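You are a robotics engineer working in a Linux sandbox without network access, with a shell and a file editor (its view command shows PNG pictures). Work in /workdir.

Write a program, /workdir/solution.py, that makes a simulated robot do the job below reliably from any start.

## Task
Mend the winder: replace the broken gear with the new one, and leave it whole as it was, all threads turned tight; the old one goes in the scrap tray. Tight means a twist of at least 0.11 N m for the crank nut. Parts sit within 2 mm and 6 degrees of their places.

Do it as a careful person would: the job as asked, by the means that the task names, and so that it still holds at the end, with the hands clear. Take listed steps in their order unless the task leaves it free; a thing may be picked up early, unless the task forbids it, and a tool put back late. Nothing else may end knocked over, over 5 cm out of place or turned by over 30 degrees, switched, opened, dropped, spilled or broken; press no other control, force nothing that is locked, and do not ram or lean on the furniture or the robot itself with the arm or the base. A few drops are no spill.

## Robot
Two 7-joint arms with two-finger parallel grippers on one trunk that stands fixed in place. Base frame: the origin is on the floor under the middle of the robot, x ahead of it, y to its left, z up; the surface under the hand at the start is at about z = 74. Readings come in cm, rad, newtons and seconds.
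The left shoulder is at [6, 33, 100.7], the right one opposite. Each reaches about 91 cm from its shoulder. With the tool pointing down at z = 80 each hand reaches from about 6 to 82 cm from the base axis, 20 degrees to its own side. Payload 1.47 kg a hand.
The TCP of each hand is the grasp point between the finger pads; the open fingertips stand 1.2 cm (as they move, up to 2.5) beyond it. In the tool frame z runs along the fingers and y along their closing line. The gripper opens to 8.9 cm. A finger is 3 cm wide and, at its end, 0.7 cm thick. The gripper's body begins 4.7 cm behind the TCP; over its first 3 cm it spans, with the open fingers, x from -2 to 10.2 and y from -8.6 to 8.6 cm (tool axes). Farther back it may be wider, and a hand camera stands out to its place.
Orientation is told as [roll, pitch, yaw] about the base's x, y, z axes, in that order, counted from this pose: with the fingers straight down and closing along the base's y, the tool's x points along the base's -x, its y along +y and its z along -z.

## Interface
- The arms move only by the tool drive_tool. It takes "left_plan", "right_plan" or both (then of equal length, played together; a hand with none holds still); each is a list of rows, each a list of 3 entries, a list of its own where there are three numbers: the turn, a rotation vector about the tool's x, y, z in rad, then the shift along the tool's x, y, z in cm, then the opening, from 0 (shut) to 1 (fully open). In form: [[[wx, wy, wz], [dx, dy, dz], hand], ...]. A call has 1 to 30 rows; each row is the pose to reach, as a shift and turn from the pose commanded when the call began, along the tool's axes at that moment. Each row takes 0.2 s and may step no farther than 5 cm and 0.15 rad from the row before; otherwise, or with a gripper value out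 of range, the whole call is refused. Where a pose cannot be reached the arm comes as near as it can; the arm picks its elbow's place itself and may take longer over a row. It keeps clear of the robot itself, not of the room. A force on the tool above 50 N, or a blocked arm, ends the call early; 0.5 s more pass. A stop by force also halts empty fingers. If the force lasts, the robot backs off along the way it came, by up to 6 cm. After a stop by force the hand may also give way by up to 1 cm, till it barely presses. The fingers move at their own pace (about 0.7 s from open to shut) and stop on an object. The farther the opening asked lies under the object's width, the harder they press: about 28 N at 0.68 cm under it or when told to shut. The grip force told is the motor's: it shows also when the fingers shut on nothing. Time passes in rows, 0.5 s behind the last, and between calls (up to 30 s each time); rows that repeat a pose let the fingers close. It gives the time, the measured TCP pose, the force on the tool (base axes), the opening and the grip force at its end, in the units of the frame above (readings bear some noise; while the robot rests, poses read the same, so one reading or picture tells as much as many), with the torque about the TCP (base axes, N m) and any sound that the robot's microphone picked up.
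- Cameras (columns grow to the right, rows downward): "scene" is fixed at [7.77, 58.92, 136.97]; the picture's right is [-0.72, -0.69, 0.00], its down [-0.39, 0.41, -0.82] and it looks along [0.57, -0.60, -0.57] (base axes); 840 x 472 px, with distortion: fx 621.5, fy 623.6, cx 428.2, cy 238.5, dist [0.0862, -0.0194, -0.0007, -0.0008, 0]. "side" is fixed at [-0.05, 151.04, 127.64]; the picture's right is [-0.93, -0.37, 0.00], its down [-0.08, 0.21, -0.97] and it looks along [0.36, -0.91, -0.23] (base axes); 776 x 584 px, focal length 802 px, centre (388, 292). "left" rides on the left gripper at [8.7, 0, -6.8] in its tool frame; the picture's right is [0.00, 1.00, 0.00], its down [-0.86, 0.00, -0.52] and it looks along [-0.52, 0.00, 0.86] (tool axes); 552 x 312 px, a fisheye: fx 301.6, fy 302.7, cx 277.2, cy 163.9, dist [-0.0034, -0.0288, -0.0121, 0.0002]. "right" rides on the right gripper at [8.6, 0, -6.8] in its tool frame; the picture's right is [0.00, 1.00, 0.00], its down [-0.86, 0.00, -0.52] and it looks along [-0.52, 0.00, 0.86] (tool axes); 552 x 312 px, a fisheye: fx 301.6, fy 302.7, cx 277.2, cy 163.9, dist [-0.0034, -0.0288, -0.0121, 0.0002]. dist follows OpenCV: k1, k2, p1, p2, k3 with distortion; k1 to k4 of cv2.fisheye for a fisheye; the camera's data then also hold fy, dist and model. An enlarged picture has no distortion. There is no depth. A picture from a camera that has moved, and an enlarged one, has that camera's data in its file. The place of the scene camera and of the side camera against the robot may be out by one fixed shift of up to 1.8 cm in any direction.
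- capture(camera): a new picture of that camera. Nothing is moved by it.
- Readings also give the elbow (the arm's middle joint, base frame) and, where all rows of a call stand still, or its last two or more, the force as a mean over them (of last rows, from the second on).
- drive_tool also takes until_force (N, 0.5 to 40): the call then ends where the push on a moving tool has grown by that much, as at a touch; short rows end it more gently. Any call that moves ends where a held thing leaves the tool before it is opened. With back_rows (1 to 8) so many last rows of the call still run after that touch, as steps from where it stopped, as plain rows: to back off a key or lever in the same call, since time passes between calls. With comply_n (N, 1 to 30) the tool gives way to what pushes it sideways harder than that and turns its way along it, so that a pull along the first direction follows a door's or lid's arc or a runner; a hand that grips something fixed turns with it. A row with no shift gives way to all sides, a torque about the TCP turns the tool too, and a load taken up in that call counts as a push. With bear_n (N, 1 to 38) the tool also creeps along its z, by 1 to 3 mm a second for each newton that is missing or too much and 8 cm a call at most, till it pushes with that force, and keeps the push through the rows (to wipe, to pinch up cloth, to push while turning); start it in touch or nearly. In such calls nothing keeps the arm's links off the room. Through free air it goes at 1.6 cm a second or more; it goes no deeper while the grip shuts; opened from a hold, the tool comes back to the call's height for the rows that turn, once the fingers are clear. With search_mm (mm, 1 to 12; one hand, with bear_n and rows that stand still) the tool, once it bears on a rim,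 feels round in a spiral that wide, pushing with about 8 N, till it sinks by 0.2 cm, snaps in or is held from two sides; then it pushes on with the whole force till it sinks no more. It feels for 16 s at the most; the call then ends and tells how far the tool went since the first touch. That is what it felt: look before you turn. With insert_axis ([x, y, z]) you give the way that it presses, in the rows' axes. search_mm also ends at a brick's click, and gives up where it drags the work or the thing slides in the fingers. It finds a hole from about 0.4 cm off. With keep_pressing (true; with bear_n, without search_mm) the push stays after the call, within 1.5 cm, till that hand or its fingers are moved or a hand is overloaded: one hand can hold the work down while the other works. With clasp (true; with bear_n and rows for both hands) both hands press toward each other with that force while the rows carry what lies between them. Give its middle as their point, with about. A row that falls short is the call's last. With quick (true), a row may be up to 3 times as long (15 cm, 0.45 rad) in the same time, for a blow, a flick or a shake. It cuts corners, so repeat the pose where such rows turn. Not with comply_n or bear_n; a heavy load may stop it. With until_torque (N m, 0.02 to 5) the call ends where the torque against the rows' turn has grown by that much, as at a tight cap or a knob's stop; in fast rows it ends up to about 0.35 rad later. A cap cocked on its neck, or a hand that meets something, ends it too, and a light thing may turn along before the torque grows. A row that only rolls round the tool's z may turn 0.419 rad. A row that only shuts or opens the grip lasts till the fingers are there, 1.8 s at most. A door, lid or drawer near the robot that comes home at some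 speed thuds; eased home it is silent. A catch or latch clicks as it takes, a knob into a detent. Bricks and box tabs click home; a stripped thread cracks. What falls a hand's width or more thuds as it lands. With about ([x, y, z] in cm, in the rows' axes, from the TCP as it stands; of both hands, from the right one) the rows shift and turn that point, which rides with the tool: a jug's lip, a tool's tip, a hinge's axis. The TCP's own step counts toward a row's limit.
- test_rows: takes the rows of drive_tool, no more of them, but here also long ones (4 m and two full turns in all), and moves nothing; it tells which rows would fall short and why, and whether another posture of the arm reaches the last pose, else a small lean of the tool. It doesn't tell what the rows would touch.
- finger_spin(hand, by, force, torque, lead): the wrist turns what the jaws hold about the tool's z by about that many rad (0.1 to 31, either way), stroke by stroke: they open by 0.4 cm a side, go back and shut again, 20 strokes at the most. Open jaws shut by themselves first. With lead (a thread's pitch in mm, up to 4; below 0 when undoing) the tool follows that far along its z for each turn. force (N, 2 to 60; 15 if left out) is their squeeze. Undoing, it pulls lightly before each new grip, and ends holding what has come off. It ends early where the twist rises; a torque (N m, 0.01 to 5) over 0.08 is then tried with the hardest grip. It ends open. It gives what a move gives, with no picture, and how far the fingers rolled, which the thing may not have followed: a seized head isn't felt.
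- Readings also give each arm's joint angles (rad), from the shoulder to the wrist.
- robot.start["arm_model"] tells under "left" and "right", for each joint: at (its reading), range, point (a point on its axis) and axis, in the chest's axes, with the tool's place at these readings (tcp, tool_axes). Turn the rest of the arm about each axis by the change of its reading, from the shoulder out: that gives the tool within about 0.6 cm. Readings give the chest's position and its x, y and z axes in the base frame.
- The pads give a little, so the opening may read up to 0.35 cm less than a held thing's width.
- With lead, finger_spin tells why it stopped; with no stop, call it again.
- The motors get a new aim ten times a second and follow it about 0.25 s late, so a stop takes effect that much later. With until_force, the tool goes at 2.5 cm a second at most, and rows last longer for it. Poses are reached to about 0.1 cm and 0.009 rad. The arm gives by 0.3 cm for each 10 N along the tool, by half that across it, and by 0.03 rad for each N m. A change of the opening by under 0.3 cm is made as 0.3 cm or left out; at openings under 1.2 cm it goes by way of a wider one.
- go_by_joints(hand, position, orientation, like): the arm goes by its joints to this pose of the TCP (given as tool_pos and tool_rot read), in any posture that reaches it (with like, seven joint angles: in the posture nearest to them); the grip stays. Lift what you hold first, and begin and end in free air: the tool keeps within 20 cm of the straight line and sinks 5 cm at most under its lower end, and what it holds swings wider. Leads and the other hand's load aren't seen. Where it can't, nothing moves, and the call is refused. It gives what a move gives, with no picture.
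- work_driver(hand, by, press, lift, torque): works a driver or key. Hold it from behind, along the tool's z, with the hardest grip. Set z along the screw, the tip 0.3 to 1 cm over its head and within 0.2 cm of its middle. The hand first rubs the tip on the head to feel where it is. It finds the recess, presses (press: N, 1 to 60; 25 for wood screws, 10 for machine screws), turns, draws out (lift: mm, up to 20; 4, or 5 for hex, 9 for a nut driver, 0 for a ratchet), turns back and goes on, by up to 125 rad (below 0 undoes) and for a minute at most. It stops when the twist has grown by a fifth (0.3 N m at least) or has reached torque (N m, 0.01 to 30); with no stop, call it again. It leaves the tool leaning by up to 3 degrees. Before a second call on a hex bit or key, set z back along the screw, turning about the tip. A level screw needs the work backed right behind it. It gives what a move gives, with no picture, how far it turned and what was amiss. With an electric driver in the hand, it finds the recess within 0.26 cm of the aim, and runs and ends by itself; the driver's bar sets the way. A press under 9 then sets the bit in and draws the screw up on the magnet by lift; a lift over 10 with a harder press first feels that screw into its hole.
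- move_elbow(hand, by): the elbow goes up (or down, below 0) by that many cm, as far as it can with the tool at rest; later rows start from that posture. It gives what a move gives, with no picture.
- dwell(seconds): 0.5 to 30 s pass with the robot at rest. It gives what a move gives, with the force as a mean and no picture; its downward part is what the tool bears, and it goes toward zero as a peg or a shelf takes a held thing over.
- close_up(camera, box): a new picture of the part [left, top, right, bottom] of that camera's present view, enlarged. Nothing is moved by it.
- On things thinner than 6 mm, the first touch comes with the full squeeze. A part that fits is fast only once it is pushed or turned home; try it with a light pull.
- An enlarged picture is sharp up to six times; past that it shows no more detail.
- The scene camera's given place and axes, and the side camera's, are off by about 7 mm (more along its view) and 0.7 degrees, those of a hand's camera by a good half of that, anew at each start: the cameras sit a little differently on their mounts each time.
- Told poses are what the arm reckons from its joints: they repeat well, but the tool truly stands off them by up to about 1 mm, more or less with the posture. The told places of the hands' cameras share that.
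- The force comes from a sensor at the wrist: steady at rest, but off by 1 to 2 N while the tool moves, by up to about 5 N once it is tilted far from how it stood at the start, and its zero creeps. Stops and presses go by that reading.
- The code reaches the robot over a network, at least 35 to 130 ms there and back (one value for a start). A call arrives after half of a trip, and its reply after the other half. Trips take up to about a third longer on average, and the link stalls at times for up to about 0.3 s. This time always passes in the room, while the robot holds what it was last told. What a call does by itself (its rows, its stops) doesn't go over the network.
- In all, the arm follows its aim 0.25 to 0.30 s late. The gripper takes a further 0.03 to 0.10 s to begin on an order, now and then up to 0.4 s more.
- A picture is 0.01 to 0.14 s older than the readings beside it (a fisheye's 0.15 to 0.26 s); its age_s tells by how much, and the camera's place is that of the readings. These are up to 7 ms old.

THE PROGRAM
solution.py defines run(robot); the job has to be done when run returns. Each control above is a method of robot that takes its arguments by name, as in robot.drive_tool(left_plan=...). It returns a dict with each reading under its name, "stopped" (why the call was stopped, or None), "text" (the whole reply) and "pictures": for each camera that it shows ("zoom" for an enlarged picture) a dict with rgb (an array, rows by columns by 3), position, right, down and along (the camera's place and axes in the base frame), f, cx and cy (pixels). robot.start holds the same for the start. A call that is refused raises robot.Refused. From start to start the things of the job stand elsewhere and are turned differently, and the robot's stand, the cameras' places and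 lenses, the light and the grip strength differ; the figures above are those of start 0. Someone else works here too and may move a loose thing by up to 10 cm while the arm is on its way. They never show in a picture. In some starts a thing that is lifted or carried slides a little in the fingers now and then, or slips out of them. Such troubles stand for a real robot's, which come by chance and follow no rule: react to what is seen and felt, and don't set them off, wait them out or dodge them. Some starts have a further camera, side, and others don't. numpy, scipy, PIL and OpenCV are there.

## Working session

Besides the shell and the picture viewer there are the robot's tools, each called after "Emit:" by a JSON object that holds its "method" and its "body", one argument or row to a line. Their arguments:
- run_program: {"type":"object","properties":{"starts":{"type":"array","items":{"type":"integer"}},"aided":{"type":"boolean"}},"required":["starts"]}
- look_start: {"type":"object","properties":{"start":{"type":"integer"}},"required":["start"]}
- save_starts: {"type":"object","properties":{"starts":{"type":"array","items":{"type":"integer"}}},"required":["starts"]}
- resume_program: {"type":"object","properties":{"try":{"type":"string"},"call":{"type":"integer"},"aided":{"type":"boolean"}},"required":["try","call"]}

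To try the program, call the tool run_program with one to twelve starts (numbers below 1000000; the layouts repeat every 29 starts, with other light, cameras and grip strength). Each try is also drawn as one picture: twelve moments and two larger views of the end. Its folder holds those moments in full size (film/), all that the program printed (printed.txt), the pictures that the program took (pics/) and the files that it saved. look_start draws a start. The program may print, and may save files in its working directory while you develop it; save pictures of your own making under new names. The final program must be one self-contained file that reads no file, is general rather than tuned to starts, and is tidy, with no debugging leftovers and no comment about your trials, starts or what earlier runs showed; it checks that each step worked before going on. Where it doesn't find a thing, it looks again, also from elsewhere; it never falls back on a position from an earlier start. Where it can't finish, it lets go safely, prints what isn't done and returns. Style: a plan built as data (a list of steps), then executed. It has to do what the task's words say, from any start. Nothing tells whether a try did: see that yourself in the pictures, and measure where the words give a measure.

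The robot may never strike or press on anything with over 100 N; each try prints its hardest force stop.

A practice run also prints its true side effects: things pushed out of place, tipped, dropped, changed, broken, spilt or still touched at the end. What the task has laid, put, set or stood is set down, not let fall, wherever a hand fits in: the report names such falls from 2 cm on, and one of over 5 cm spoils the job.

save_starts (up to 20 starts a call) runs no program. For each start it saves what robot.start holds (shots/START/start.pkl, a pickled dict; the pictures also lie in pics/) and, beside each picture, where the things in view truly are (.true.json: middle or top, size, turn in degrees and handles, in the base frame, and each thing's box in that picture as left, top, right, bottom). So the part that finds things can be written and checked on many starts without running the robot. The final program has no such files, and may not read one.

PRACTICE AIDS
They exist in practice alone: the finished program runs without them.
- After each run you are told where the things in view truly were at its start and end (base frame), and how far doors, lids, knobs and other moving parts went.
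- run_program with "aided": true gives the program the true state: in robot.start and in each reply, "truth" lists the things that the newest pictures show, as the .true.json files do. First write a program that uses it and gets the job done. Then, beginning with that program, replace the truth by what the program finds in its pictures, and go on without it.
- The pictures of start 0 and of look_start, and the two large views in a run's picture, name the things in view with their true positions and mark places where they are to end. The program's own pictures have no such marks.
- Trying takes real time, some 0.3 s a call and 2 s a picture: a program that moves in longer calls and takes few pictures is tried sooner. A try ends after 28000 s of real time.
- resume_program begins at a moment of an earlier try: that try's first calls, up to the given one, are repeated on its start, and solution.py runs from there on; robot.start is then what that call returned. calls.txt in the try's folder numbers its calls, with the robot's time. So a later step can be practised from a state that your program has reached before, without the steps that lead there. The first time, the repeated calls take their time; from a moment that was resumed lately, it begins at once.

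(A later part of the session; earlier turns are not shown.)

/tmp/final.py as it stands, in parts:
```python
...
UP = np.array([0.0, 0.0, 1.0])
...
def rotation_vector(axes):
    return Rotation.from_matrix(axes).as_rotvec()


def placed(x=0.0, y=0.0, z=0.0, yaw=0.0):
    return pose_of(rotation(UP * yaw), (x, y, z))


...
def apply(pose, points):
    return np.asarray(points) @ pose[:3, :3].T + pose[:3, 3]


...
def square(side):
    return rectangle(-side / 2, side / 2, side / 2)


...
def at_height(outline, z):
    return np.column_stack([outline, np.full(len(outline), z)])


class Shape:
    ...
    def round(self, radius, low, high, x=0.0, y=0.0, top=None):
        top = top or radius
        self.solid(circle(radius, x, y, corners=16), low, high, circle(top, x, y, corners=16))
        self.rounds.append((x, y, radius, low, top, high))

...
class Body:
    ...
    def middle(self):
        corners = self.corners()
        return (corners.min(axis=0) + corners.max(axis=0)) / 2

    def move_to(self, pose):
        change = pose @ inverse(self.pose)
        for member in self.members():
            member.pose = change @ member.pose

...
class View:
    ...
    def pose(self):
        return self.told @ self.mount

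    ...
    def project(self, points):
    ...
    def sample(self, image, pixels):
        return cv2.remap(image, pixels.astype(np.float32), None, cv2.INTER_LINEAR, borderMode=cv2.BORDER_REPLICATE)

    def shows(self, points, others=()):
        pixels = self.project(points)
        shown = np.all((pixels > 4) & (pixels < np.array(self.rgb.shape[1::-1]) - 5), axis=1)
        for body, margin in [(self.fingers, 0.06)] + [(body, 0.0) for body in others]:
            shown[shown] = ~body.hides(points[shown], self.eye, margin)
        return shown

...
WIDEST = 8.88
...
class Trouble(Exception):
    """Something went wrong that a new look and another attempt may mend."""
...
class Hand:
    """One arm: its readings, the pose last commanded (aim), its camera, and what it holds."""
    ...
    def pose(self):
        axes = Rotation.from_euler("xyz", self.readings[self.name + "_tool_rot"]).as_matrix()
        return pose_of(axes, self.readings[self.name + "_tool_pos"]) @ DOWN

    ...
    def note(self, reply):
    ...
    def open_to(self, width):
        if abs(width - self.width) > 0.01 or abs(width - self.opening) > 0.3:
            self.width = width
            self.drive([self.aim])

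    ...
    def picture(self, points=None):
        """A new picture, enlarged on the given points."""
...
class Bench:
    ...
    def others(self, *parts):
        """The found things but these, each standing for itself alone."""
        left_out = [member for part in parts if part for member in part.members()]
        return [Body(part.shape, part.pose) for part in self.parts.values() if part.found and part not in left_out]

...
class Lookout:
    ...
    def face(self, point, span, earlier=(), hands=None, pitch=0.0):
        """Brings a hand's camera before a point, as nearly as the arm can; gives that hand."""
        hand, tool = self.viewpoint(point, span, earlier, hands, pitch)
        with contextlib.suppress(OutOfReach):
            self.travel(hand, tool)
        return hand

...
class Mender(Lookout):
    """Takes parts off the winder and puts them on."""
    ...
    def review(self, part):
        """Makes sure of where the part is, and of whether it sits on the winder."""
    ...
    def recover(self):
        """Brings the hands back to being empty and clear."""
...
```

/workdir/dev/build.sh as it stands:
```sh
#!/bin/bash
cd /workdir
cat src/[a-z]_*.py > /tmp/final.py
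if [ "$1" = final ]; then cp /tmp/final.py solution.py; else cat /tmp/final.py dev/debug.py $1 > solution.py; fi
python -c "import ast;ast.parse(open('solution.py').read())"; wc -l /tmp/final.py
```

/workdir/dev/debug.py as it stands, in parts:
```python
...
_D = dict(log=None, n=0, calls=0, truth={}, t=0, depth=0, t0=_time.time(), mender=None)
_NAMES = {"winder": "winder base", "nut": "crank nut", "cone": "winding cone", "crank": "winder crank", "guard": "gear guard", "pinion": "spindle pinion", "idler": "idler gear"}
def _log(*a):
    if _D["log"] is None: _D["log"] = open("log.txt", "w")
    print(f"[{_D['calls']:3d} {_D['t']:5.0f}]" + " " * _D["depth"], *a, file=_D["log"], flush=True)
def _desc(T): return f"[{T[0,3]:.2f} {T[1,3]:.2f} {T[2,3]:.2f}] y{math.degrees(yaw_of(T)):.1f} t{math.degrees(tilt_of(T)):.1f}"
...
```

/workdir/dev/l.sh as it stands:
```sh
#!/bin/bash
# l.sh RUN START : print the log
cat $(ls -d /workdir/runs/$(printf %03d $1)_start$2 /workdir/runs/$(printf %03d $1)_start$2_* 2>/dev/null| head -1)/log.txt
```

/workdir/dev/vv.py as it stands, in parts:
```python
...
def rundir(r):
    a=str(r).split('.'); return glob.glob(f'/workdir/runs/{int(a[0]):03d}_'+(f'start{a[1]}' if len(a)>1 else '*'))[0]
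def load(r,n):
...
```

View /tmp/a.png

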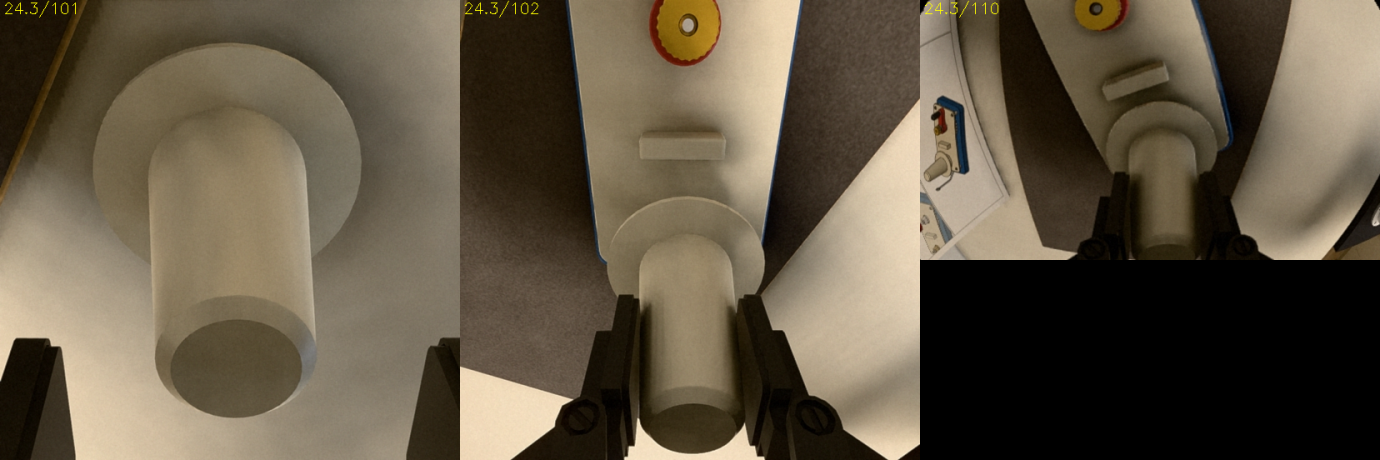

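```bash
cd /workdir; cat > /tmp/t.py <<'E'
exec(open('/workdir/dev/vv.py').read().split("if __name__")[0])
import collections
S=collections.defaultdict(list)
for st in (0,1,3,4,5,6,7,8):
    for f in glob.glob(rundir(f'23.{st}')+'/o*.jpg'):
        n,name=os.path.basename(f)[1:-4].split('_',1)
        name={'newgear':'new gear','brokengear':'broken gear'}.get(name,name)
        if int(n)<10 or (st==0 and int(n)>25): continue
        v=load(f'23.{st}',int(n)); b=v.bench
        if name not in b.parts or name in('winder',): continue
        p=b.parts[name]; P=apply(p.pose,np.vstack([.7*c+.3*c.mean(0) for c,_ in p.shape.solids])); P=P[v.shows(P,b.others(p))]
        if len(P)>5:
            c=v.sample(cv2.blur(v.rgb,(3,3)),v.project(P)[None])[0].astype(float)+8
            S[name].append([st,*np.median(c,0),np.median(c[:,0]/c[:,1]),np.median(c[:,1]/c[:,2])])
    for n in (2,5,6,7,8):
        v=load(f'23.{st}',n); b=v.bench
        for nm,ys in (('board',range(-10,11,2)),('table',(-16,-14,14))):
            P=apply(b.board.pose,[(x,y,.8*(nm=='board')) for x in range(-30,31,2) for y in ys]); P=P[v.shows(P,b.others())]
            if len(P)>3: c=v.sample(cv2.blur(v.rgb,(3,3)),v.project(P)[None])[0].astype(float)+8; S[nm].append([st,*np.median(c,0),np.median(c[:,0]/c[:,1]),np.median(c[:,1]/c[:,2])])
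for k,a in S.items():
    a=np.array(a); print(f'{k:12}',len(a),'G',np.percentile(a[:,2],[0,50,100]).round(),'r/g',np.percentile(a[:,4],[0,50,100]),'g/b',np.percentile(a[:,5],[0,50,100]))
E
python /tmp/t.py
```

```text
broken gear  8 G [ 75.  94. 166.] r/g [1.27 1.32 1.38] g/b [1.8  2.93 3.85]
new gear     44 G [116. 211. 253.] r/g [1.01 1.03 1.07] g/b [1.02 1.06 1.13]
cone         22 G [113. 152. 197.] r/g [1.02 1.1  1.13] g/b [1.11 1.2  1.29]
guard        22 G [120. 170. 242.] r/g [1.01 1.09 1.11] g/b [1.07 1.16 1.25]
nut          22 G [ 69. 130. 236.] r/g [1.07 1.28 1.37] g/b [1.12 3.43 6.26]
crank        22 G [21. 30. 44.] r/g [1.16 1.51 3.15] g/b [1.08 1.44 1.95]
board        39 G [ 28.  59. 181.] r/g [0.99 1.14 1.28] g/b [1.02 1.19 1.57]
table        32 G [ 87. 168. 257.] r/g [0.99 1.05 1.11] g/b [1.04 1.12 1.25]
```

```bash
cd /workdir; cat > dev/drop.py <<'E'
import random as _random
_RNG = _random.Random(); _DROP = dict(p=1.0, armed=False, left=99)
_drive, _lift = Hand.drive, Mender.lift
def _lift2(self, hand, part):
    _lift(self, hand, part); _DROP["armed"] = _RNG.random() < _DROP["p"] and _DROP["left"] > 0 and (_DROP.get("only") is None or part.name in _DROP["only"])
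def _drive2(self, poses, **options):
    if self.held and _DROP["armed"] and len(poses) > 2 and not options:
        _DROP["armed"] = False; _DROP["left"] -= 1
        k = _RNG.choice([0, len(poses) - 1] + 2 * list(range(len(poses)))[:len(poses)]) ; poses = poses[:k + 2][:30]
        steps = [inverse(self.aim) @ pose for pose in poses]
        rows = [[rotation_vector(s[:3, :3]).tolist(), s[:3, 3].tolist(), (self.width if i < k else self.held_width + 1.2) / WIDEST] for i, s in enumerate(steps)]
        reply = self.robot.drive_tool(**{self.name + "_plan": rows}); self.width = self.held_width + 1.2; self.held_width = 99
        _log("FORCED DROP", self.held.name, k); self.note(reply)
    return _drive(self, poses, **options)
Hand.drive, Mender.lift = _drive2, _lift2
E
cat dev/drop.py > dev/x3.py; cat >> dev/x3.py <<'E'
def _carry(self, action, name):
    part = self.bench.parts[name]; _D["mender"] = self
    if name == "winder": return
    try:
        self.review(part); action(self, part)
    except Trouble as e:
        hand = self.active; self.recover()
        if "slipped" in str(e):
            centre = np.append(part.middle()[:2], self.bench.board.pose[2, 3] + 2.5); views = []
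            hand.open_to(WIDEST)
            for _ in range(2):
                views.append(self.face(centre, 27, views, [hand]).picture(centre + at_height(square(20), 0)))
            t = _D["truth"][_NAMES.get(name, name)]
            _log("SAMPLE", name, [v.n for v in views], centre, t["centre"], t["tilt"], "from", _desc(part.pose))
            part.move_to(placed(*(np.array(t["centre"]) - part.middle() + UP * (t["tilt"] > 10))) @ part.pose)
    if name == "new gear": raise Trouble("end")
Mender.carry_out = _carry
E
dev/build.sh dev/x3.py
```

```text
1455 /tmp/final.py
```

Emit:
{"method": "run_program", "body": {
  "starts": [9,10,11,12,13,14,15,16,17,18],
  "aided": true
}}

```text
start 9: the program ran to its end; ended at 419 s after 130 calls; force stops 0; side effects: winder cone is still touched; picture: runs/025_start9/film.png
truly, at the start (base frame, cm): winder base middle [56.7, 11.2, 80.1], turned -66.0 degrees; new gear middle [64.2, -15.6, 76.4], turned -19.0 degrees; spindle pinion middle [54.8, 15.5, 78.3], turned -66.0 degrees; gear guard middle [57.1, 10.2, 78.8], turned -66.0 degrees; winder crank middle [59.4, 5.0, 80.7], turned -66.0 degrees; winding cone middle [54.8, 15.5, 83.3], turned -66.0 degrees; crank nut middle [58.7, 6.7, 80.9], turned -66.0 degrees; broken gear middle [58.7, 6.7, 78.3], turned -66.0 degrees; scrap tray top [50.7, -15.2, 75.2], turned -6.0 degrees; scrap tray middle [50.7, -15.2, 75.8], turned -96.0 degrees; winder parts board middle [58.1, 5.3, 74.4], turned -96.0 degrees
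truly, at the end (base frame, cm): winder base middle [56.7, 11.2, 80.1], turned -66.0 degrees; new gear middle [63.7, -13.7, 76.4], turned -23.0 degrees; spindle pinion middle [54.8, 15.5, 78.3], turned -66.0 degrees; gear guard middle [62.9, 24.6, 75.7], turned -67.0 degrees; winder crank middle [50.6, 2.2, 76.9], turned -78.0 degrees; winding cone middle [19.7, 4.6, 75.9], turned 96.0 degrees; crank nut middle [62.0, 20.7, 75.9], turned 27.0 degrees; broken gear middle [54.1, -5.5, 76.4], turned -66.0 degrees; scrap tray top [50.7, -15.3, 75.2], turned -6.0 degrees; lavender soap middle [57.0, 60.0, 75.0], turned -95.0 degrees; cedar ring middle [58.0, 68.0, 74.8], turned 90.0 degrees; folded jumper middle [40.4, 75.5, 78.3], turned -89.0 degrees; scrap tray middle [50.7, -15.3, 75.8], turned -96.0 degrees; folded jumper middle [41.0, 76.3, 75.8], turned -91.0 degrees; woollens tray middle [38.5, 78.5, 75.1], turned -90.0 degrees
Stopped: end. Not done: put the new gear on, put the guard on, put the crank on, screw the crank nut tight, put the cone on.
calls 130 pictures 30 t 419 real 885

start 10: the program ran to its end; ended at 454 s after 147 calls; force stops 0; side effects: none; picture: runs/025_start10/film.png
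truly, at the start (base frame, cm): winder base middle [62.4, 21.6, 80.1], turned -102.0 degrees; new gear middle [72.0, -24.9, 76.2], turned 159.0 degrees; gear guard middle [62.1, 20.5, 78.8], turned -102.0 degrees; winder crank middle [61.0, 15.0, 80.7], turned -102.0 degrees; winding cone middle [63.3, 26.2, 83.3], turned -102.0 degrees; crank nut middle [61.3, 16.8, 80.9], turned -102.0 degrees; broken gear middle [61.3, 16.8, 78.3], turned -102.0 degrees; scrap tray top [60.4, -3.8, 75.2], turned 88.0 degrees; scrap tray middle [60.4, -3.8, 75.8], turned -2.0 degrees; winder parts board middle [63.0, 9.6, 74.4], turned -89.0 degrees
truly, at the end (base frame, cm): winder base middle [63.1, 18.2, 81.1], turned -101.0 degrees; new gear middle [47.8, 2.9, 76.1], turned 157.0 degrees; gear guard middle [62.9, 17.2, 81.0], turned -100.0 degrees; winder crank middle [55.1, 8.8, 76.0], turned -7.0 degrees; winding cone middle [64.7, 23.1, 84.3], turned -100.0 degrees; crank nut middle [71.2, 12.0, 75.5], turned -95.0 degrees; broken gear middle [62.1, 13.4, 81.0], turned -101.0 degrees; scrap tray top [60.4, -3.8, 75.2], turned 88.0 degrees; lavender soap middle [62.0, 65.0, 75.0], turned -95.0 degrees; folded jumper middle [45.4, 80.5, 78.3], turned -89.0 degrees; cedar ring middle [63.0, 73.0, 74.8], turned 90.0 degrees; folded jumper middle [46.0, 81.3, 75.8], turned -91.0 degrees; woollens tray middle [43.5, 83.5, 75.1], turned -90.0 degrees
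Stopped: end. Not done: put the new gear on, put the guard on, put the crank on, screw the crank nut tight, put the cone on.
calls 147 pictures 42 t 454 real 856

start 11: the program ran to its end; ended at 434 s after 131 calls; force stops 0; side effects: none; picture: runs/025_start11/film.png
truly, at the start (base frame, cm): winder base middle [58.4, 21.8, 80.1], turned -70.0 degrees; new gear middle [65.3, -18.9, 76.4], turned 59.0 degrees; spindle pinion middle [56.8, 26.2, 78.3], turned -70.0 degrees; gear guard middle [58.8, 20.7, 78.8], turned -70.0 degrees; winder crank middle [60.7, 15.4, 80.7], turned -70.0 degrees; winding cone middle [56.8, 26.2, 83.3], turned -70.0 degrees; crank nut middle [60.1, 17.1, 80.9], turned -70.0 degrees; broken gear middle [60.1, 17.1, 78.3], turned -70.0 degrees; scrap tray top [51.9, 0.9, 75.2], turned 162.0 degrees; scrap tray middle [51.9, 0.9, 75.8], turned 72.0 degrees; winder parts board middle [58.5, 12.4, 74.4], turned -86.0 degrees
truly, at the end (base frame, cm): winder base middle [58.4, 21.8, 80.1], turned -70.0 degrees; new gear middle [62.0, 6.4, 77.5], turned 34.0 degrees; idler gear middle [58.0, 22.8, 77.2], turned -70.0 degrees; spindle pinion middle [56.8, 26.2, 78.3], turned -70.0 degrees; gear guard middle [51.8, 14.9, 78.2], turned -64.0 degrees; winder crank middle [67.4, 28.6, 76.9], turned -71.0 degrees; winding cone middle [41.3, 19.8, 78.7], turned -75.0 degrees; crank nut middle [67.8, 22.0, 75.5], turned -116.0 degrees; broken gear middle [53.8, 11.6, 78.3], turned -91.0 degrees; scrap tray top [51.9, 0.9, 75.2], turned 162.0 degrees; lavender soap middle [57.0, 65.0, 75.0], turned -95.0 degrees; cedar ring middle [58.0, 73.0, 74.8], turned 90.0 degrees; folded jumper middle [40.4, 80.5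, 78.3], turned -89.0 degrees; folded jumper middle [41.0, 81.3, 75.8], turned -91.0 degrees; winder parts board middle [58.5, 12.4, 74.4], turned -86.0 degrees
Stopped: end. Not done: put the new gear on, put the guard on, put the crank on, screw the crank nut tight, put the cone on.
calls 131 pictures 30 t 434 real 899

start 12: the program ran to its end; ended at 406 s after 117 calls; force stops 0; side effects: none; picture: runs/025_start12/film.png
truly, at the start (base frame, cm): winder base middle [60.6, 9.2, 80.1], turned -119.0 degrees; new gear middle [66.0, -27.6, 76.4], turned -26.0 degrees; gear guard middle [60.0, 8.2, 78.8], turned -119.0 degrees; winder crank middle [57.3, 3.3, 80.7], turned -119.0 degrees; winding cone middle [62.8, 13.3, 83.3], turned -119.0 degrees; crank nut middle [58.2, 4.9, 80.9], turned -119.0 degrees; broken gear middle [58.2, 4.9, 78.3], turned -119.0 degrees; scrap tray top [51.3, -11.2, 75.2], turned 171.0 degrees; scrap tray middle [51.3, -11.2, 75.8], turned 81.0 degrees; winder parts board middle [57.8, 1.2, 74.4], turned -96.0 degrees
truly, at the end (base frame, cm): winder base middle [60.6, 9.2, 80.1], turned -119.0 degrees; new gear middle [63.9, -24.6, 76.4], turned -26.0 degrees; idler gear middle [61.1, 10.2, 77.2], turned -119.0 degrees; spindle pinion middle [62.8, 13.3, 78.3], turned -119.0 degrees; gear guard middle [55.7, 0.5, 80.8], turned -123.0 degrees; winder crank middle [51.3, 24.6, 76.9], turned -99.0 degrees; winding cone middle [30.6, 0.1, 76.7], turned 167.0 degrees; crank nut middle [63.8, -2.2, 75.5], turned -179.0 degrees; broken gear middle [54.9, -1.9, 77.6], turned -119.0 degrees; scrap tray top [51.3, -11.2, 75.2], turned 170.0 degrees; lavender soap middle [57.0, 55.0, 75.0], turned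 -95.0 degrees; folded jumper middle [40.4, 70.5, 78.3], turned -89.0 degrees; cedar ring middle [58.0, 63.0, 74.8], turned 90.0 degrees; folded jumper middle [41.0, 71.3, 75.8], turned -91.0 degrees; woollens tray middle [38.5, 73.5, 75.1], turned -90.0 degrees; scrap tray middle [51.3, -11.2, 75.8], turned 80.0 degrees
Stopped: end. Not done: put the new gear on, put the guard on, put the crank on, screw the crank nut tight, put the cone on.
calls 117 pictures 27 t 406 real 861

start 13: the program ran to its end; ended at 467 s after 141 calls; force stops 0; side effects: none; picture: runs/025_start13/film.png
truly, at the start (base frame, cm): winder base middle [67.2, 5.9, 80.1], turned -113.0 degrees; new gear middle [79.5, -29.4, 76.4], turned -99.0 degrees; gear guard middle [66.8, 4.9, 78.8], turned -113.0 degrees; winder crank middle [64.6, -0.3, 80.7], turned -113.0 degrees; winding cone middle [69.0, 10.2, 83.3], turned -113.0 degrees; crank nut middle [65.3, 1.4, 80.9], turned -113.0 degrees; broken gear middle [65.3, 1.4, 78.3], turned -113.0 degrees; scrap tray top [66.2, -16.0, 75.2], turned 155.0 degrees; scrap tray middle [66.2, -16.0, 75.8], turned 65.0 degrees; winder parts board middle [69.1, -4.9, 74.4], turned -85.0 degrees; lavender soap middle [67.0, 55.0, 75.0], turned -95.0 degrees
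truly, at the end (base frame, cm): winder base middle [67.2, 5.9, 80.1], turned -113.0 degrees; new gear middle [78.7, -27.7, 76.4], turned -100.0 degrees; idler gear middle [67.6, 6.9, 77.2], turned -113.0 degrees; spindle pinion middle [69.0, 10.2, 78.3], turned -112.0 degrees; gear guard middle [65.3, 21.3, 75.7], turned -162.0 degrees; winder crank middle [59.5, 9.6, 76.9], turned -93.0 degrees; winding cone middle [50.0, -5.9, 76.7], turned 136.0 degrees; crank nut middle [62.3, 24.7, 75.9], turned -21.0 degrees; broken gear middle [65.8, -15.0, 76.8], turned -112.0 degrees; scrap tray top [66.1, -16.1, 75.2], turned 155.0 degrees; folded jumper middle [50.4, 70.5, 78.3], turned -89.0 degrees; lavender soap middle [67.0, 55.0, 75.0], turned -95.0 degrees; folded jumper middle [51.0, 71.3, 75.8], turned -91.0 degrees; woollens tray middle [48.5, 73.5, 75.1], turned -90.0 degrees; cedar ring middle [68.0, 63.0, 74.8], turned 90.0 degrees; scrap tray middle [66.1, -16.1, 75.8], turned 65.0 degrees
Stopped: end. Not done: put the new gear on, put the guard on, put the crank on, screw the crank nut tight, put the cone on.
calls 141 pictures 31 t 467 real 835

start 14: the program ran to its end; ended at 358 s after 102 calls; force stops 0; side effects: none; picture: runs/025_start14/film.png
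truly, at the start (base frame, cm): winder base middle [62.6, 22.6, 80.1], turned -91.0 degrees; new gear middle [68.2, -4.4, 76.4], turned 9.0 degrees; gear guard middle [62.5, 21.4, 78.8], turned -91.0 degrees; winder crank middle [62.4, 15.8, 80.7], turned -91.0 degrees; winding cone middle [62.7, 27.2, 83.3], turned -91.0 degrees; crank nut middle [62.4, 17.6, 80.9], turned -91.0 degrees; broken gear middle [62.4, 17.6, 78.3], turned -91.0 degrees; scrap tray top [49.2, 0.9, 75.2], turned -74.0 degrees; scrap tray middle [49.2, 0.9, 75.8], turned -164.0 degrees; winder parts board middle [58.4, 13.0, 74.4], turned -93.0 degrees; lavender soap middle [57.0, 70.0, 75.0], turned -95.0 degrees
truly, at the end (base frame, cm): winder base middle [53.4, 10.3, 81.6], turned -102.0 degrees; new gear middle [65.0, 8.1, 76.4], turned 2.0 degrees; gear guard middle [52.9, 9.2, 80.3], turned -102.0 degrees; winder crank middle [45.3, 10.2, 76.0], turned -102.0 degrees; winding cone middle [55.4, 14.9, 84.5], turned -102.0 degrees; crank nut middle [52.1, 17.4, 75.5], turned -118.0 degrees; broken gear middle [52.0, 5.4, 80.2], turned -101.0 degrees; scrap tray top [45.5, -0.9, 75.2], turned -82.0 degrees; lavender soap middle [57.0, 70.0, 75.0], turned -95.0 degrees; winder parts board middle [58.4, 13.0, 74.4], turned -93.0 degrees; cedar ring middle [58.0, 78.0, 74.8], turned 90.0 degrees
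Stopped: end. Not done: put the new gear on, put the guard on, put the crank on, screw the crank nut tight, put the cone on.
calls 102 pictures 23 t 358 real 765

start 15: the program ran to its end; ended at 462 s after 136 calls; force stops 0; side effects: none; picture: runs/025_start15/film.png
truly, at the start (base frame, cm): winder base middle [62.4, 7.7, 80.1], turned -101.0 degrees; new gear middle [73.1, -19.8, 76.4], turned 50.0 degrees; gear guard middle [62.1, 6.6, 78.8], turned -101.0 degrees; winder crank middle [61.1, 1.1, 80.7], turned -101.0 degrees; winding cone middle [63.3, 12.3, 83.3], turned -101.0 degrees; crank nut middle [61.4, 2.9, 80.9], turned -101.0 degrees; broken gear middle [61.4, 2.9, 78.3], turned -101.0 degrees; scrap tray top [59.0, -16.8, 75.2], turned 4.0 degrees; scrap tray middle [59.0, -16.8, 75.8], turned -86.0 degrees; winder parts board middle [63.0, 4.7, 74.4], turned -86.0 degrees
truly, at the end (base frame, cm): winder base middle [62.4, 7.7, 80.1], turned -101.0 degrees; new gear middle [66.7, -7.1, 77.3], turned 68.0 degrees; idler gear middle [62.6, 8.8, 77.2], turned -101.0 degrees; spindle pinion middle [63.3, 12.3, 78.3], turned -101.0 degrees; gear guard middle [59.2, 19.5, 77.6], turned -138.0 degrees; winder crank middle [48.7, 32.5, 75.6], turned -177.0 degrees; winding cone middle [40.7, -17.7, 76.7], turned 132.0 degrees; crank nut middle [55.9, 25.4, 75.5], turned 151.0 degrees; broken gear middle [61.4, 2.8, 78.3], turned -100.0 degrees; scrap tray top [59.0, -16.8, 75.2], turned 4.0 degrees; lavender soap middle [62.0, 60.0, 75.0], turned -95.0 degrees; folded jumper middle [45.4, 75.5, 78.3], turned -89.0 degrees; cedar ring middle [63.0, 68.0, 74.8], turned 90.0 degrees; folded jumper middle [46.0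, 76.3, 75.8], turned -91.0 degrees; scrap tray middle [59.0, -16.8, 75.8], turned -86.0 degrees; woollens tray middle [43.5, 78.5, 75.1], turned -90.0 degrees
Stopped: end. Not done: put the new gear on, put the guard on, put the crank on, screw the crank nut tight, put the cone on.
calls 136 pictures 31 t 462 real 881

start 16: the program ran to its end; ended at 430 s after 128 calls; force stops 0; side effects: none; picture: runs/025_start16/film.png
truly, at the start (base frame, cm): winder base middle [60.3, 29.9, 80.1], turned -103.0 degrees; new gear middle [66.8, -10.8, 76.4], turned -20.0 degrees; gear guard middle [60.1, 28.8, 78.8], turned -103.0 degrees; winder crank middle [58.8, 23.3, 80.7], turned -103.0 degrees; winding cone middle [61.4, 34.4, 83.3], turned -103.0 degrees; crank nut middle [59.2, 25.1, 80.9], turned -103.0 degrees; broken gear middle [59.2, 25.1, 78.3], turned -103.0 degrees; scrap tray top [49.8, 8.3, 75.2], turned 155.0 degrees; scrap tray middle [49.8, 8.3, 75.8], turned 65.0 degrees; winder parts board middle [58.0, 17.2, 74.4], turned -93.0 degrees; lavender soap middle [57.0, 70.0, 75.0], turned -95.0 degrees
truly, at the end (base frame, cm): winder base middle [60.3, 29.9, 80.1], turned -103.0 degrees; new gear middle [64.1, 4.0, 77.0], turned -18.0 degrees; idler gear middle [60.5, 31.0, 77.2], turned -103.0 degrees; spindle pinion middle [61.4, 34.4, 78.3], turned -103.0 degrees; gear guard middle [58.6, 9.2, 77.2], turned -101.0 degrees; winder crank middle [47.4, 20.8, 75.9], turned 79.0 degrees; winding cone middle [53.8, 45.4, 79.5], turned -101.0 degrees; crank nut middle [52.5, 28.3, 75.8], turned 96.0 degrees; broken gear middle [50.4, 10.9, 77.8], turned -101.0 degrees; scrap tray top [49.8, 8.3, 75.2], turned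 155.0 degrees; lavender soap middle [57.0, 70.0, 75.0], turned -95.0 degrees; winder parts board middle [58.0, 17.2, 74.4], turned -93.0 degrees; cedar ring middle [58.0, 78.0, 74.8], turned 90.0 degrees; scrap tray middle [49.8, 8.3, 75.8], turned 65.0 degrees
Stopped: end. Not done: put the new gear on, put the guard on, put the crank on, screw the crank nut tight, put the cone on.
calls 128 pictures 31 t 430 real 836

start 17: the program ran to its end; ended at 469 s after 137 calls; force stops 0; side effects: none; picture: runs/025_start17/film.png
truly, at the start (base frame, cm): winder base middle [69.6, 15.2, 80.1], turned -73.0 degrees; new gear middle [77.5, -22.9, 76.4], turned 14.0 degrees; gear guard middle [69.9, 14.1, 78.8], turned -73.0 degrees; winder crank middle [71.5, 8.8, 80.7], turned -73.0 degrees; winding cone middle [68.3, 19.7, 83.3], turned -73.0 degrees; crank nut middle [71.0, 10.5, 80.9], turned -73.0 degrees; broken gear middle [71.0, 10.5, 78.3], turned -73.0 degrees; scrap tray top [62.1, -13.5, 75.2], turned -4.0 degrees; scrap tray middle [62.1, -13.5, 75.8], turned -94.0 degrees; winder parts board middle [69.0, 7.2, 74.4], turned -94.0 degrees; lavender soap middle [67.0, 65.0, 75.0], turned -95.0 degrees
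truly, at the end (base frame, cm): winder base middle [69.6, 15.2, 80.1], turned -73.0 degrees; new gear middle [64.4, -3.4, 77.4], turned 14.0 degrees; idler gear middle [69.3, 16.3, 77.2], turned -73.0 degrees; spindle pinion middle [68.3, 19.7, 78.3], turned -73.0 degrees; gear guard middle [69.7, 30.6, 75.7], turned -15.0 degrees; winder crank middle [76.1, 29.1, 77.3], turned -14.0 degrees; winding cone middle [55.8, 17.7, 79.1], turned -73.0 degrees; crank nut middle [74.5, 29.5, 76.8], turned 156.0 degrees; broken gear middle [71.0, 6.9, 80.8], turned -72.0 degrees; scrap tray top [62.1, -13.5, 75.2], turned -4.0 degrees; lavender soap middle [67.0, 65.0, 75.0], turned -95.0 degrees; folded jumper middle [50.4, 80.5, 78.3], turned -89.0 degrees; scrap tray middle [62.1, -13.5, 75.8], turned -94.0 degrees; folded jumper middle [51.0, 81.3, 75.8], turned -91.0 degrees; cedar ring middle [68.0, 73.0, 74.8], turned 90.0 degrees
Stopped: end. Not done: put the new gear on, put the guard on, put the crank on, screw the crank nut tight, put the cone on.
calls 137 pictures 30 t 469 real 873

start 18: the program ran to its end; ended at 435 s after 129 calls; force stops 0; side effects: none; picture: runs/025_start18/film.png
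truly, at the start (base frame, cm): winder base middle [60.2, 15.7, 80.1], turned -101.0 degrees; new gear middle [67.3, -15.5, 76.4], turned 10.0 degrees; gear guard middle [60.0, 14.5, 78.8], turned -101.0 degrees; winder crank middle [58.9, 9.0, 80.7], turned -101.0 degrees; winding cone middle [61.2, 20.2, 83.3], turned -101.0 degrees; crank nut middle [59.3, 10.8, 80.9], turned -101.0 degrees; broken gear middle [59.3, 10.8, 78.3], turned -101.0 degrees; scrap tray top [49.9, -6.4, 75.2], turned -135.0 degrees; scrap tray middle [49.9, -6.4, 75.8], turned 135.0 degrees; winder parts board middle [57.6, 7.3, 74.4], turned -94.0 degrees
truly, at the end (base frame, cm): winder base middle [60.2, 15.7, 80.1], turned -101.0 degrees; new gear middle [66.2, -12.2, 76.4], turned 8.0 degrees; gear guard middle [54.6, 22.6, 78.4], turned -66.0 degrees; winder crank middle [64.0, 1.4, 76.9], turned -101.0 degrees; winding cone middle [47.9, 17.8, 79.5], turned -102.0 degrees; crank nut middle [59.8, 1.3, 75.5], turned 178.0 degrees; broken gear middle [59.2, 10.8, 80.4], turned -99.0 degrees; scrap tray top [49.9, -6.4, 75.2], turned -135.0 degrees; lavender soap middle [57.0, 60.0, 75.0], turned -95.0 degrees; cedar ring middle [58.0, 68.0, 74.8], turned 90.0 degrees; folded jumper middle [40.4, 75.5, 78.3], turned -89.0 degrees; folded jumper middle [41.0, 76.3, 75.8], turned -91.0 degrees; woollens tray middle [38.5, 78.5, 75.1], turned -90.0 degrees; scrap tray middle [49.9, -6.4, 75.8], turned 135.0 degrees
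Stopped: end. Not done: put the new gear on, put the guard on, put the crank on, screw the crank nut tight, put the cone on.
calls 129 pictures 30 t 435 real 881
```

```bash
cd /workdir; python - <<'E'
import re,glob,pickle,numpy as np
R=[]
for d in glob.glob('runs/025_*'):
    st=int(d.split('start')[1])
    for m in re.finditer(r'SAMPLE (.*?) \[(\d+), (\d+)\] \[(.*?)\] \[(.*?)\] (\d+) from \[(.*?)\]',open(d+'/log.txt').read()):
        c=np.array(m[4].split(),float); t=np.array(m[5].split(','),float); R.append((m[1],st,int(m[2]),int(m[3]),c,t,int(m[6]),float(m[7].split()[2])))
R.sort(key=lambda r:r[:2]); pickle.dump(R,open('dev/samples.pkl','wb'))
last=None
for r in R:
    if r[0]!=last: print('\n'+r[0],end=': '); last=r[0]
    print(f's{r[1]} h{r[7]-74.8:.0f} d{np.linalg.norm((r[4]-r[5])[:2]):.0f} z{r[5][2]:.1f} t{r[6]};',end=' ')
E
dev/l.sh 25 10 | grep -A8 "FORCED DROP" | grep "DROP\|carry" | head; dev/l.sh 25 10 | grep -v " drive\|fit " | sed -n 12,50p | cut -c1-150 | tr -s ' ' | tr '\n' '|'
```

```text
broken gear: s9 h4 d4 z76.4 t0; s10 h7 d3 z81.0 t9; s11 h5 d2 z78.6 t36; s12 h5 d2 z77.6 t17; s13 h3 d1 z76.8 t0; s14 h4 d3 z80.2 t13; s15 h10 d2 z78.3 t0; s16 h3 d3 z77.8 t14; s17 h10 d3 z80.8 t45; s18 h7 d4 z80.4 t3; 
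cone: s9 h5 d29 z75.9 t94; s10 h11 d2 z83.3 t0; s11 h1 d1 z78.7 t0; s12 h6 d1 z83.0 t0; s13 h1 d9 z76.7 t106; s14 h10 d0 z83.3 t0; s15 h1 d24 z76.7 t106; s16 h2 d0 z79.5 t0; s17 h2 d3 z79.1 t18; s18 h2 d3 z79.5 t0; 
crank: s9 h3 d1 z76.9 t0; s10 h4 d2 z75.9 t92; s11 h2 d1 z76.9 t0; s12 h2 d2 z76.9 t0; s13 h5 d2 z76.9 t0; s14 h7 d2 z75.9 t92; s15 h7 d5 z81.2 t26; s16 h5 d7 z75.9 t92; s17 h8 d4 z81.2 t11; s18 h2 d3 z76.9 t0; 
guard: s9 h3 d2 z75.7 t0; s11 h12 d0 z78.8 t0; s13 h7 d1 z75.7 t0; s15 h12 d3 z77.6 t25; s16 h7 d4 z78.5 t35; s17 h9 d1 z75.7 t0; s18 h12 d7 z78.9 t23; 
new gear: s9 h3 d4 z76.4 t0; s10 h1 d2 z76.1 t6; s11 h7 d2 z77.5 t16; s12 h2 d4 z76.4 t0; s13 h3 d5 z76.4 t0; s14 h8 d2 z76.4 t0; s15 h10 d5 z77.3 t12; s16 h2 d1 z77.0 t8; s17 h2 d4 z77.4 t14; s18 h4 d4 z76.4 t0; 
nut: s9 h7 d0 z79.0 t0; s10 h2 d0 z75.5 t0; s11 h5 d4 z75.5 t180; s12 h5 d3 z75.5 t180; s13 h7 d3 z79.0 t180; s14 h8 d2 z81.5 t0; s15 h5 d1 z79.0 t0; s16 h7 d2 z75.8 t90; s17 h8 d0 z81.5 t0; s18 h2 d0 z75.5 t0; [ 69   150]   FORCED DROP cone 13
[ 88   350]   FORCED DROP nut 10
[104   378]   FORCED DROP crank 8
[121   408]  FORCED DROP broken gear 1
[139   440]   FORCED DROP new gear 17
[ 15 49] locate new gear|[ 19 57] . l go_by {'position': [51.25, 28.4, 93.7], 'orientation': [-0.002, 0.002, 1.044], 'like': [0, 0.3, 0, 2.094, 0, 1.292, -1.407]} -> [51|[ 47 104] withdraw left|[ 50 113] inspect new gear|[ 52 116] calibrate right new gear|[ 60 132] = mount [-0.19 0.14 0.4 ] [ 0.02 -0.18 0.16]|[ 60 132] = new gear [72.01 -24.68 74.59] y68.9 t8.2 seat [42.8 -1.98 0.14] | err [ 0.01 -0.01 0.02] dyaw -0.1 tilt 8|[ 60 132] review cone|[ 60 132] = cone [63.33 26.13 78.57] y-102.1 t0.1 seat [0. 0. 0.] | err [ 0.03 -0.08 0.02] dyaw -0.1 tilt 0|[ 60 132] approach left cone |[ 61 135] withdraw right|[ 66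 145] close_on left cone|[ 67 146] lift left cone|[ 68 148] park left|[ 68 148] lay left |[ 69 150] FORCED DROP cone 13|[ 69 150] TROUBLE the cone slipped out of the left hand|[ 69 150] recover|[ 76 159] SAMPLE cone [29, 30] [62.72 28.57 76.48] [63.4, 26.2, 83.3] 0 from [62.72 28.57 86.12] y-102.3 t0.2|[ 76 159] review nut|[ 76 159] = nut [61.26 16.80 80.12] y-102.3 t0.0 seat [0. 0. 0.] | err [-0.04 0. -0.08] dyaw -0.3 tilt 0|[ 76 159] approach left nut |[ 82 227] . l finge {'by': -12.566370614359172, 'force': 25, 'lead': -1.0} -> [61.31, 16.74, 83.11] [-0.008, -0.007, -1.278] F [-0.1, 0.3, -0.2] T |[ 84 287] . l finge {'by': -12.566370614359172, 'force': 25, 'lead': -1.0} -> [61.31, 16.7, 83.28] [-0.002, -0.012, -1.285] F [0.0, -0.3, -0.1] T [|[ 86 345] . l finge {'by': -12.566370614359172, 'force': 25, 'lead': -1.0} -> [61.29, 16.69, 83.96] [-0.004, 0.012, -1.287] F [0.2, -0.2, -0.2] T [|[ 86 345] lift left nut|[ 87 346] park left|[ 87 346] lay left |[ 88 350] FORCED DROP nut 10|[ 88 350] TROUBLE the nut slipped out of the left hand|[ 88 350] recover|[ 96 364] SAMPLE nut [32, 33] [71.1 12.03 76.48] [71.2, 12.1, 75.5] 0 from [71.10 12.03 76.30] y76.4 t0.1|[ 96 364] review crank|[ 96 364] = crank [61.30 16.75 78.54] y-102.2 t0.0 seat [ 0. -0. 0.] | err [-0.06 0.08 -0.06] dyaw -0.2 tilt 4|[ 96 364] approach left crank |[101 371] close_on left crank|[102 372] lift left crank|[103 375] park left|[103 375] lay left |
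```

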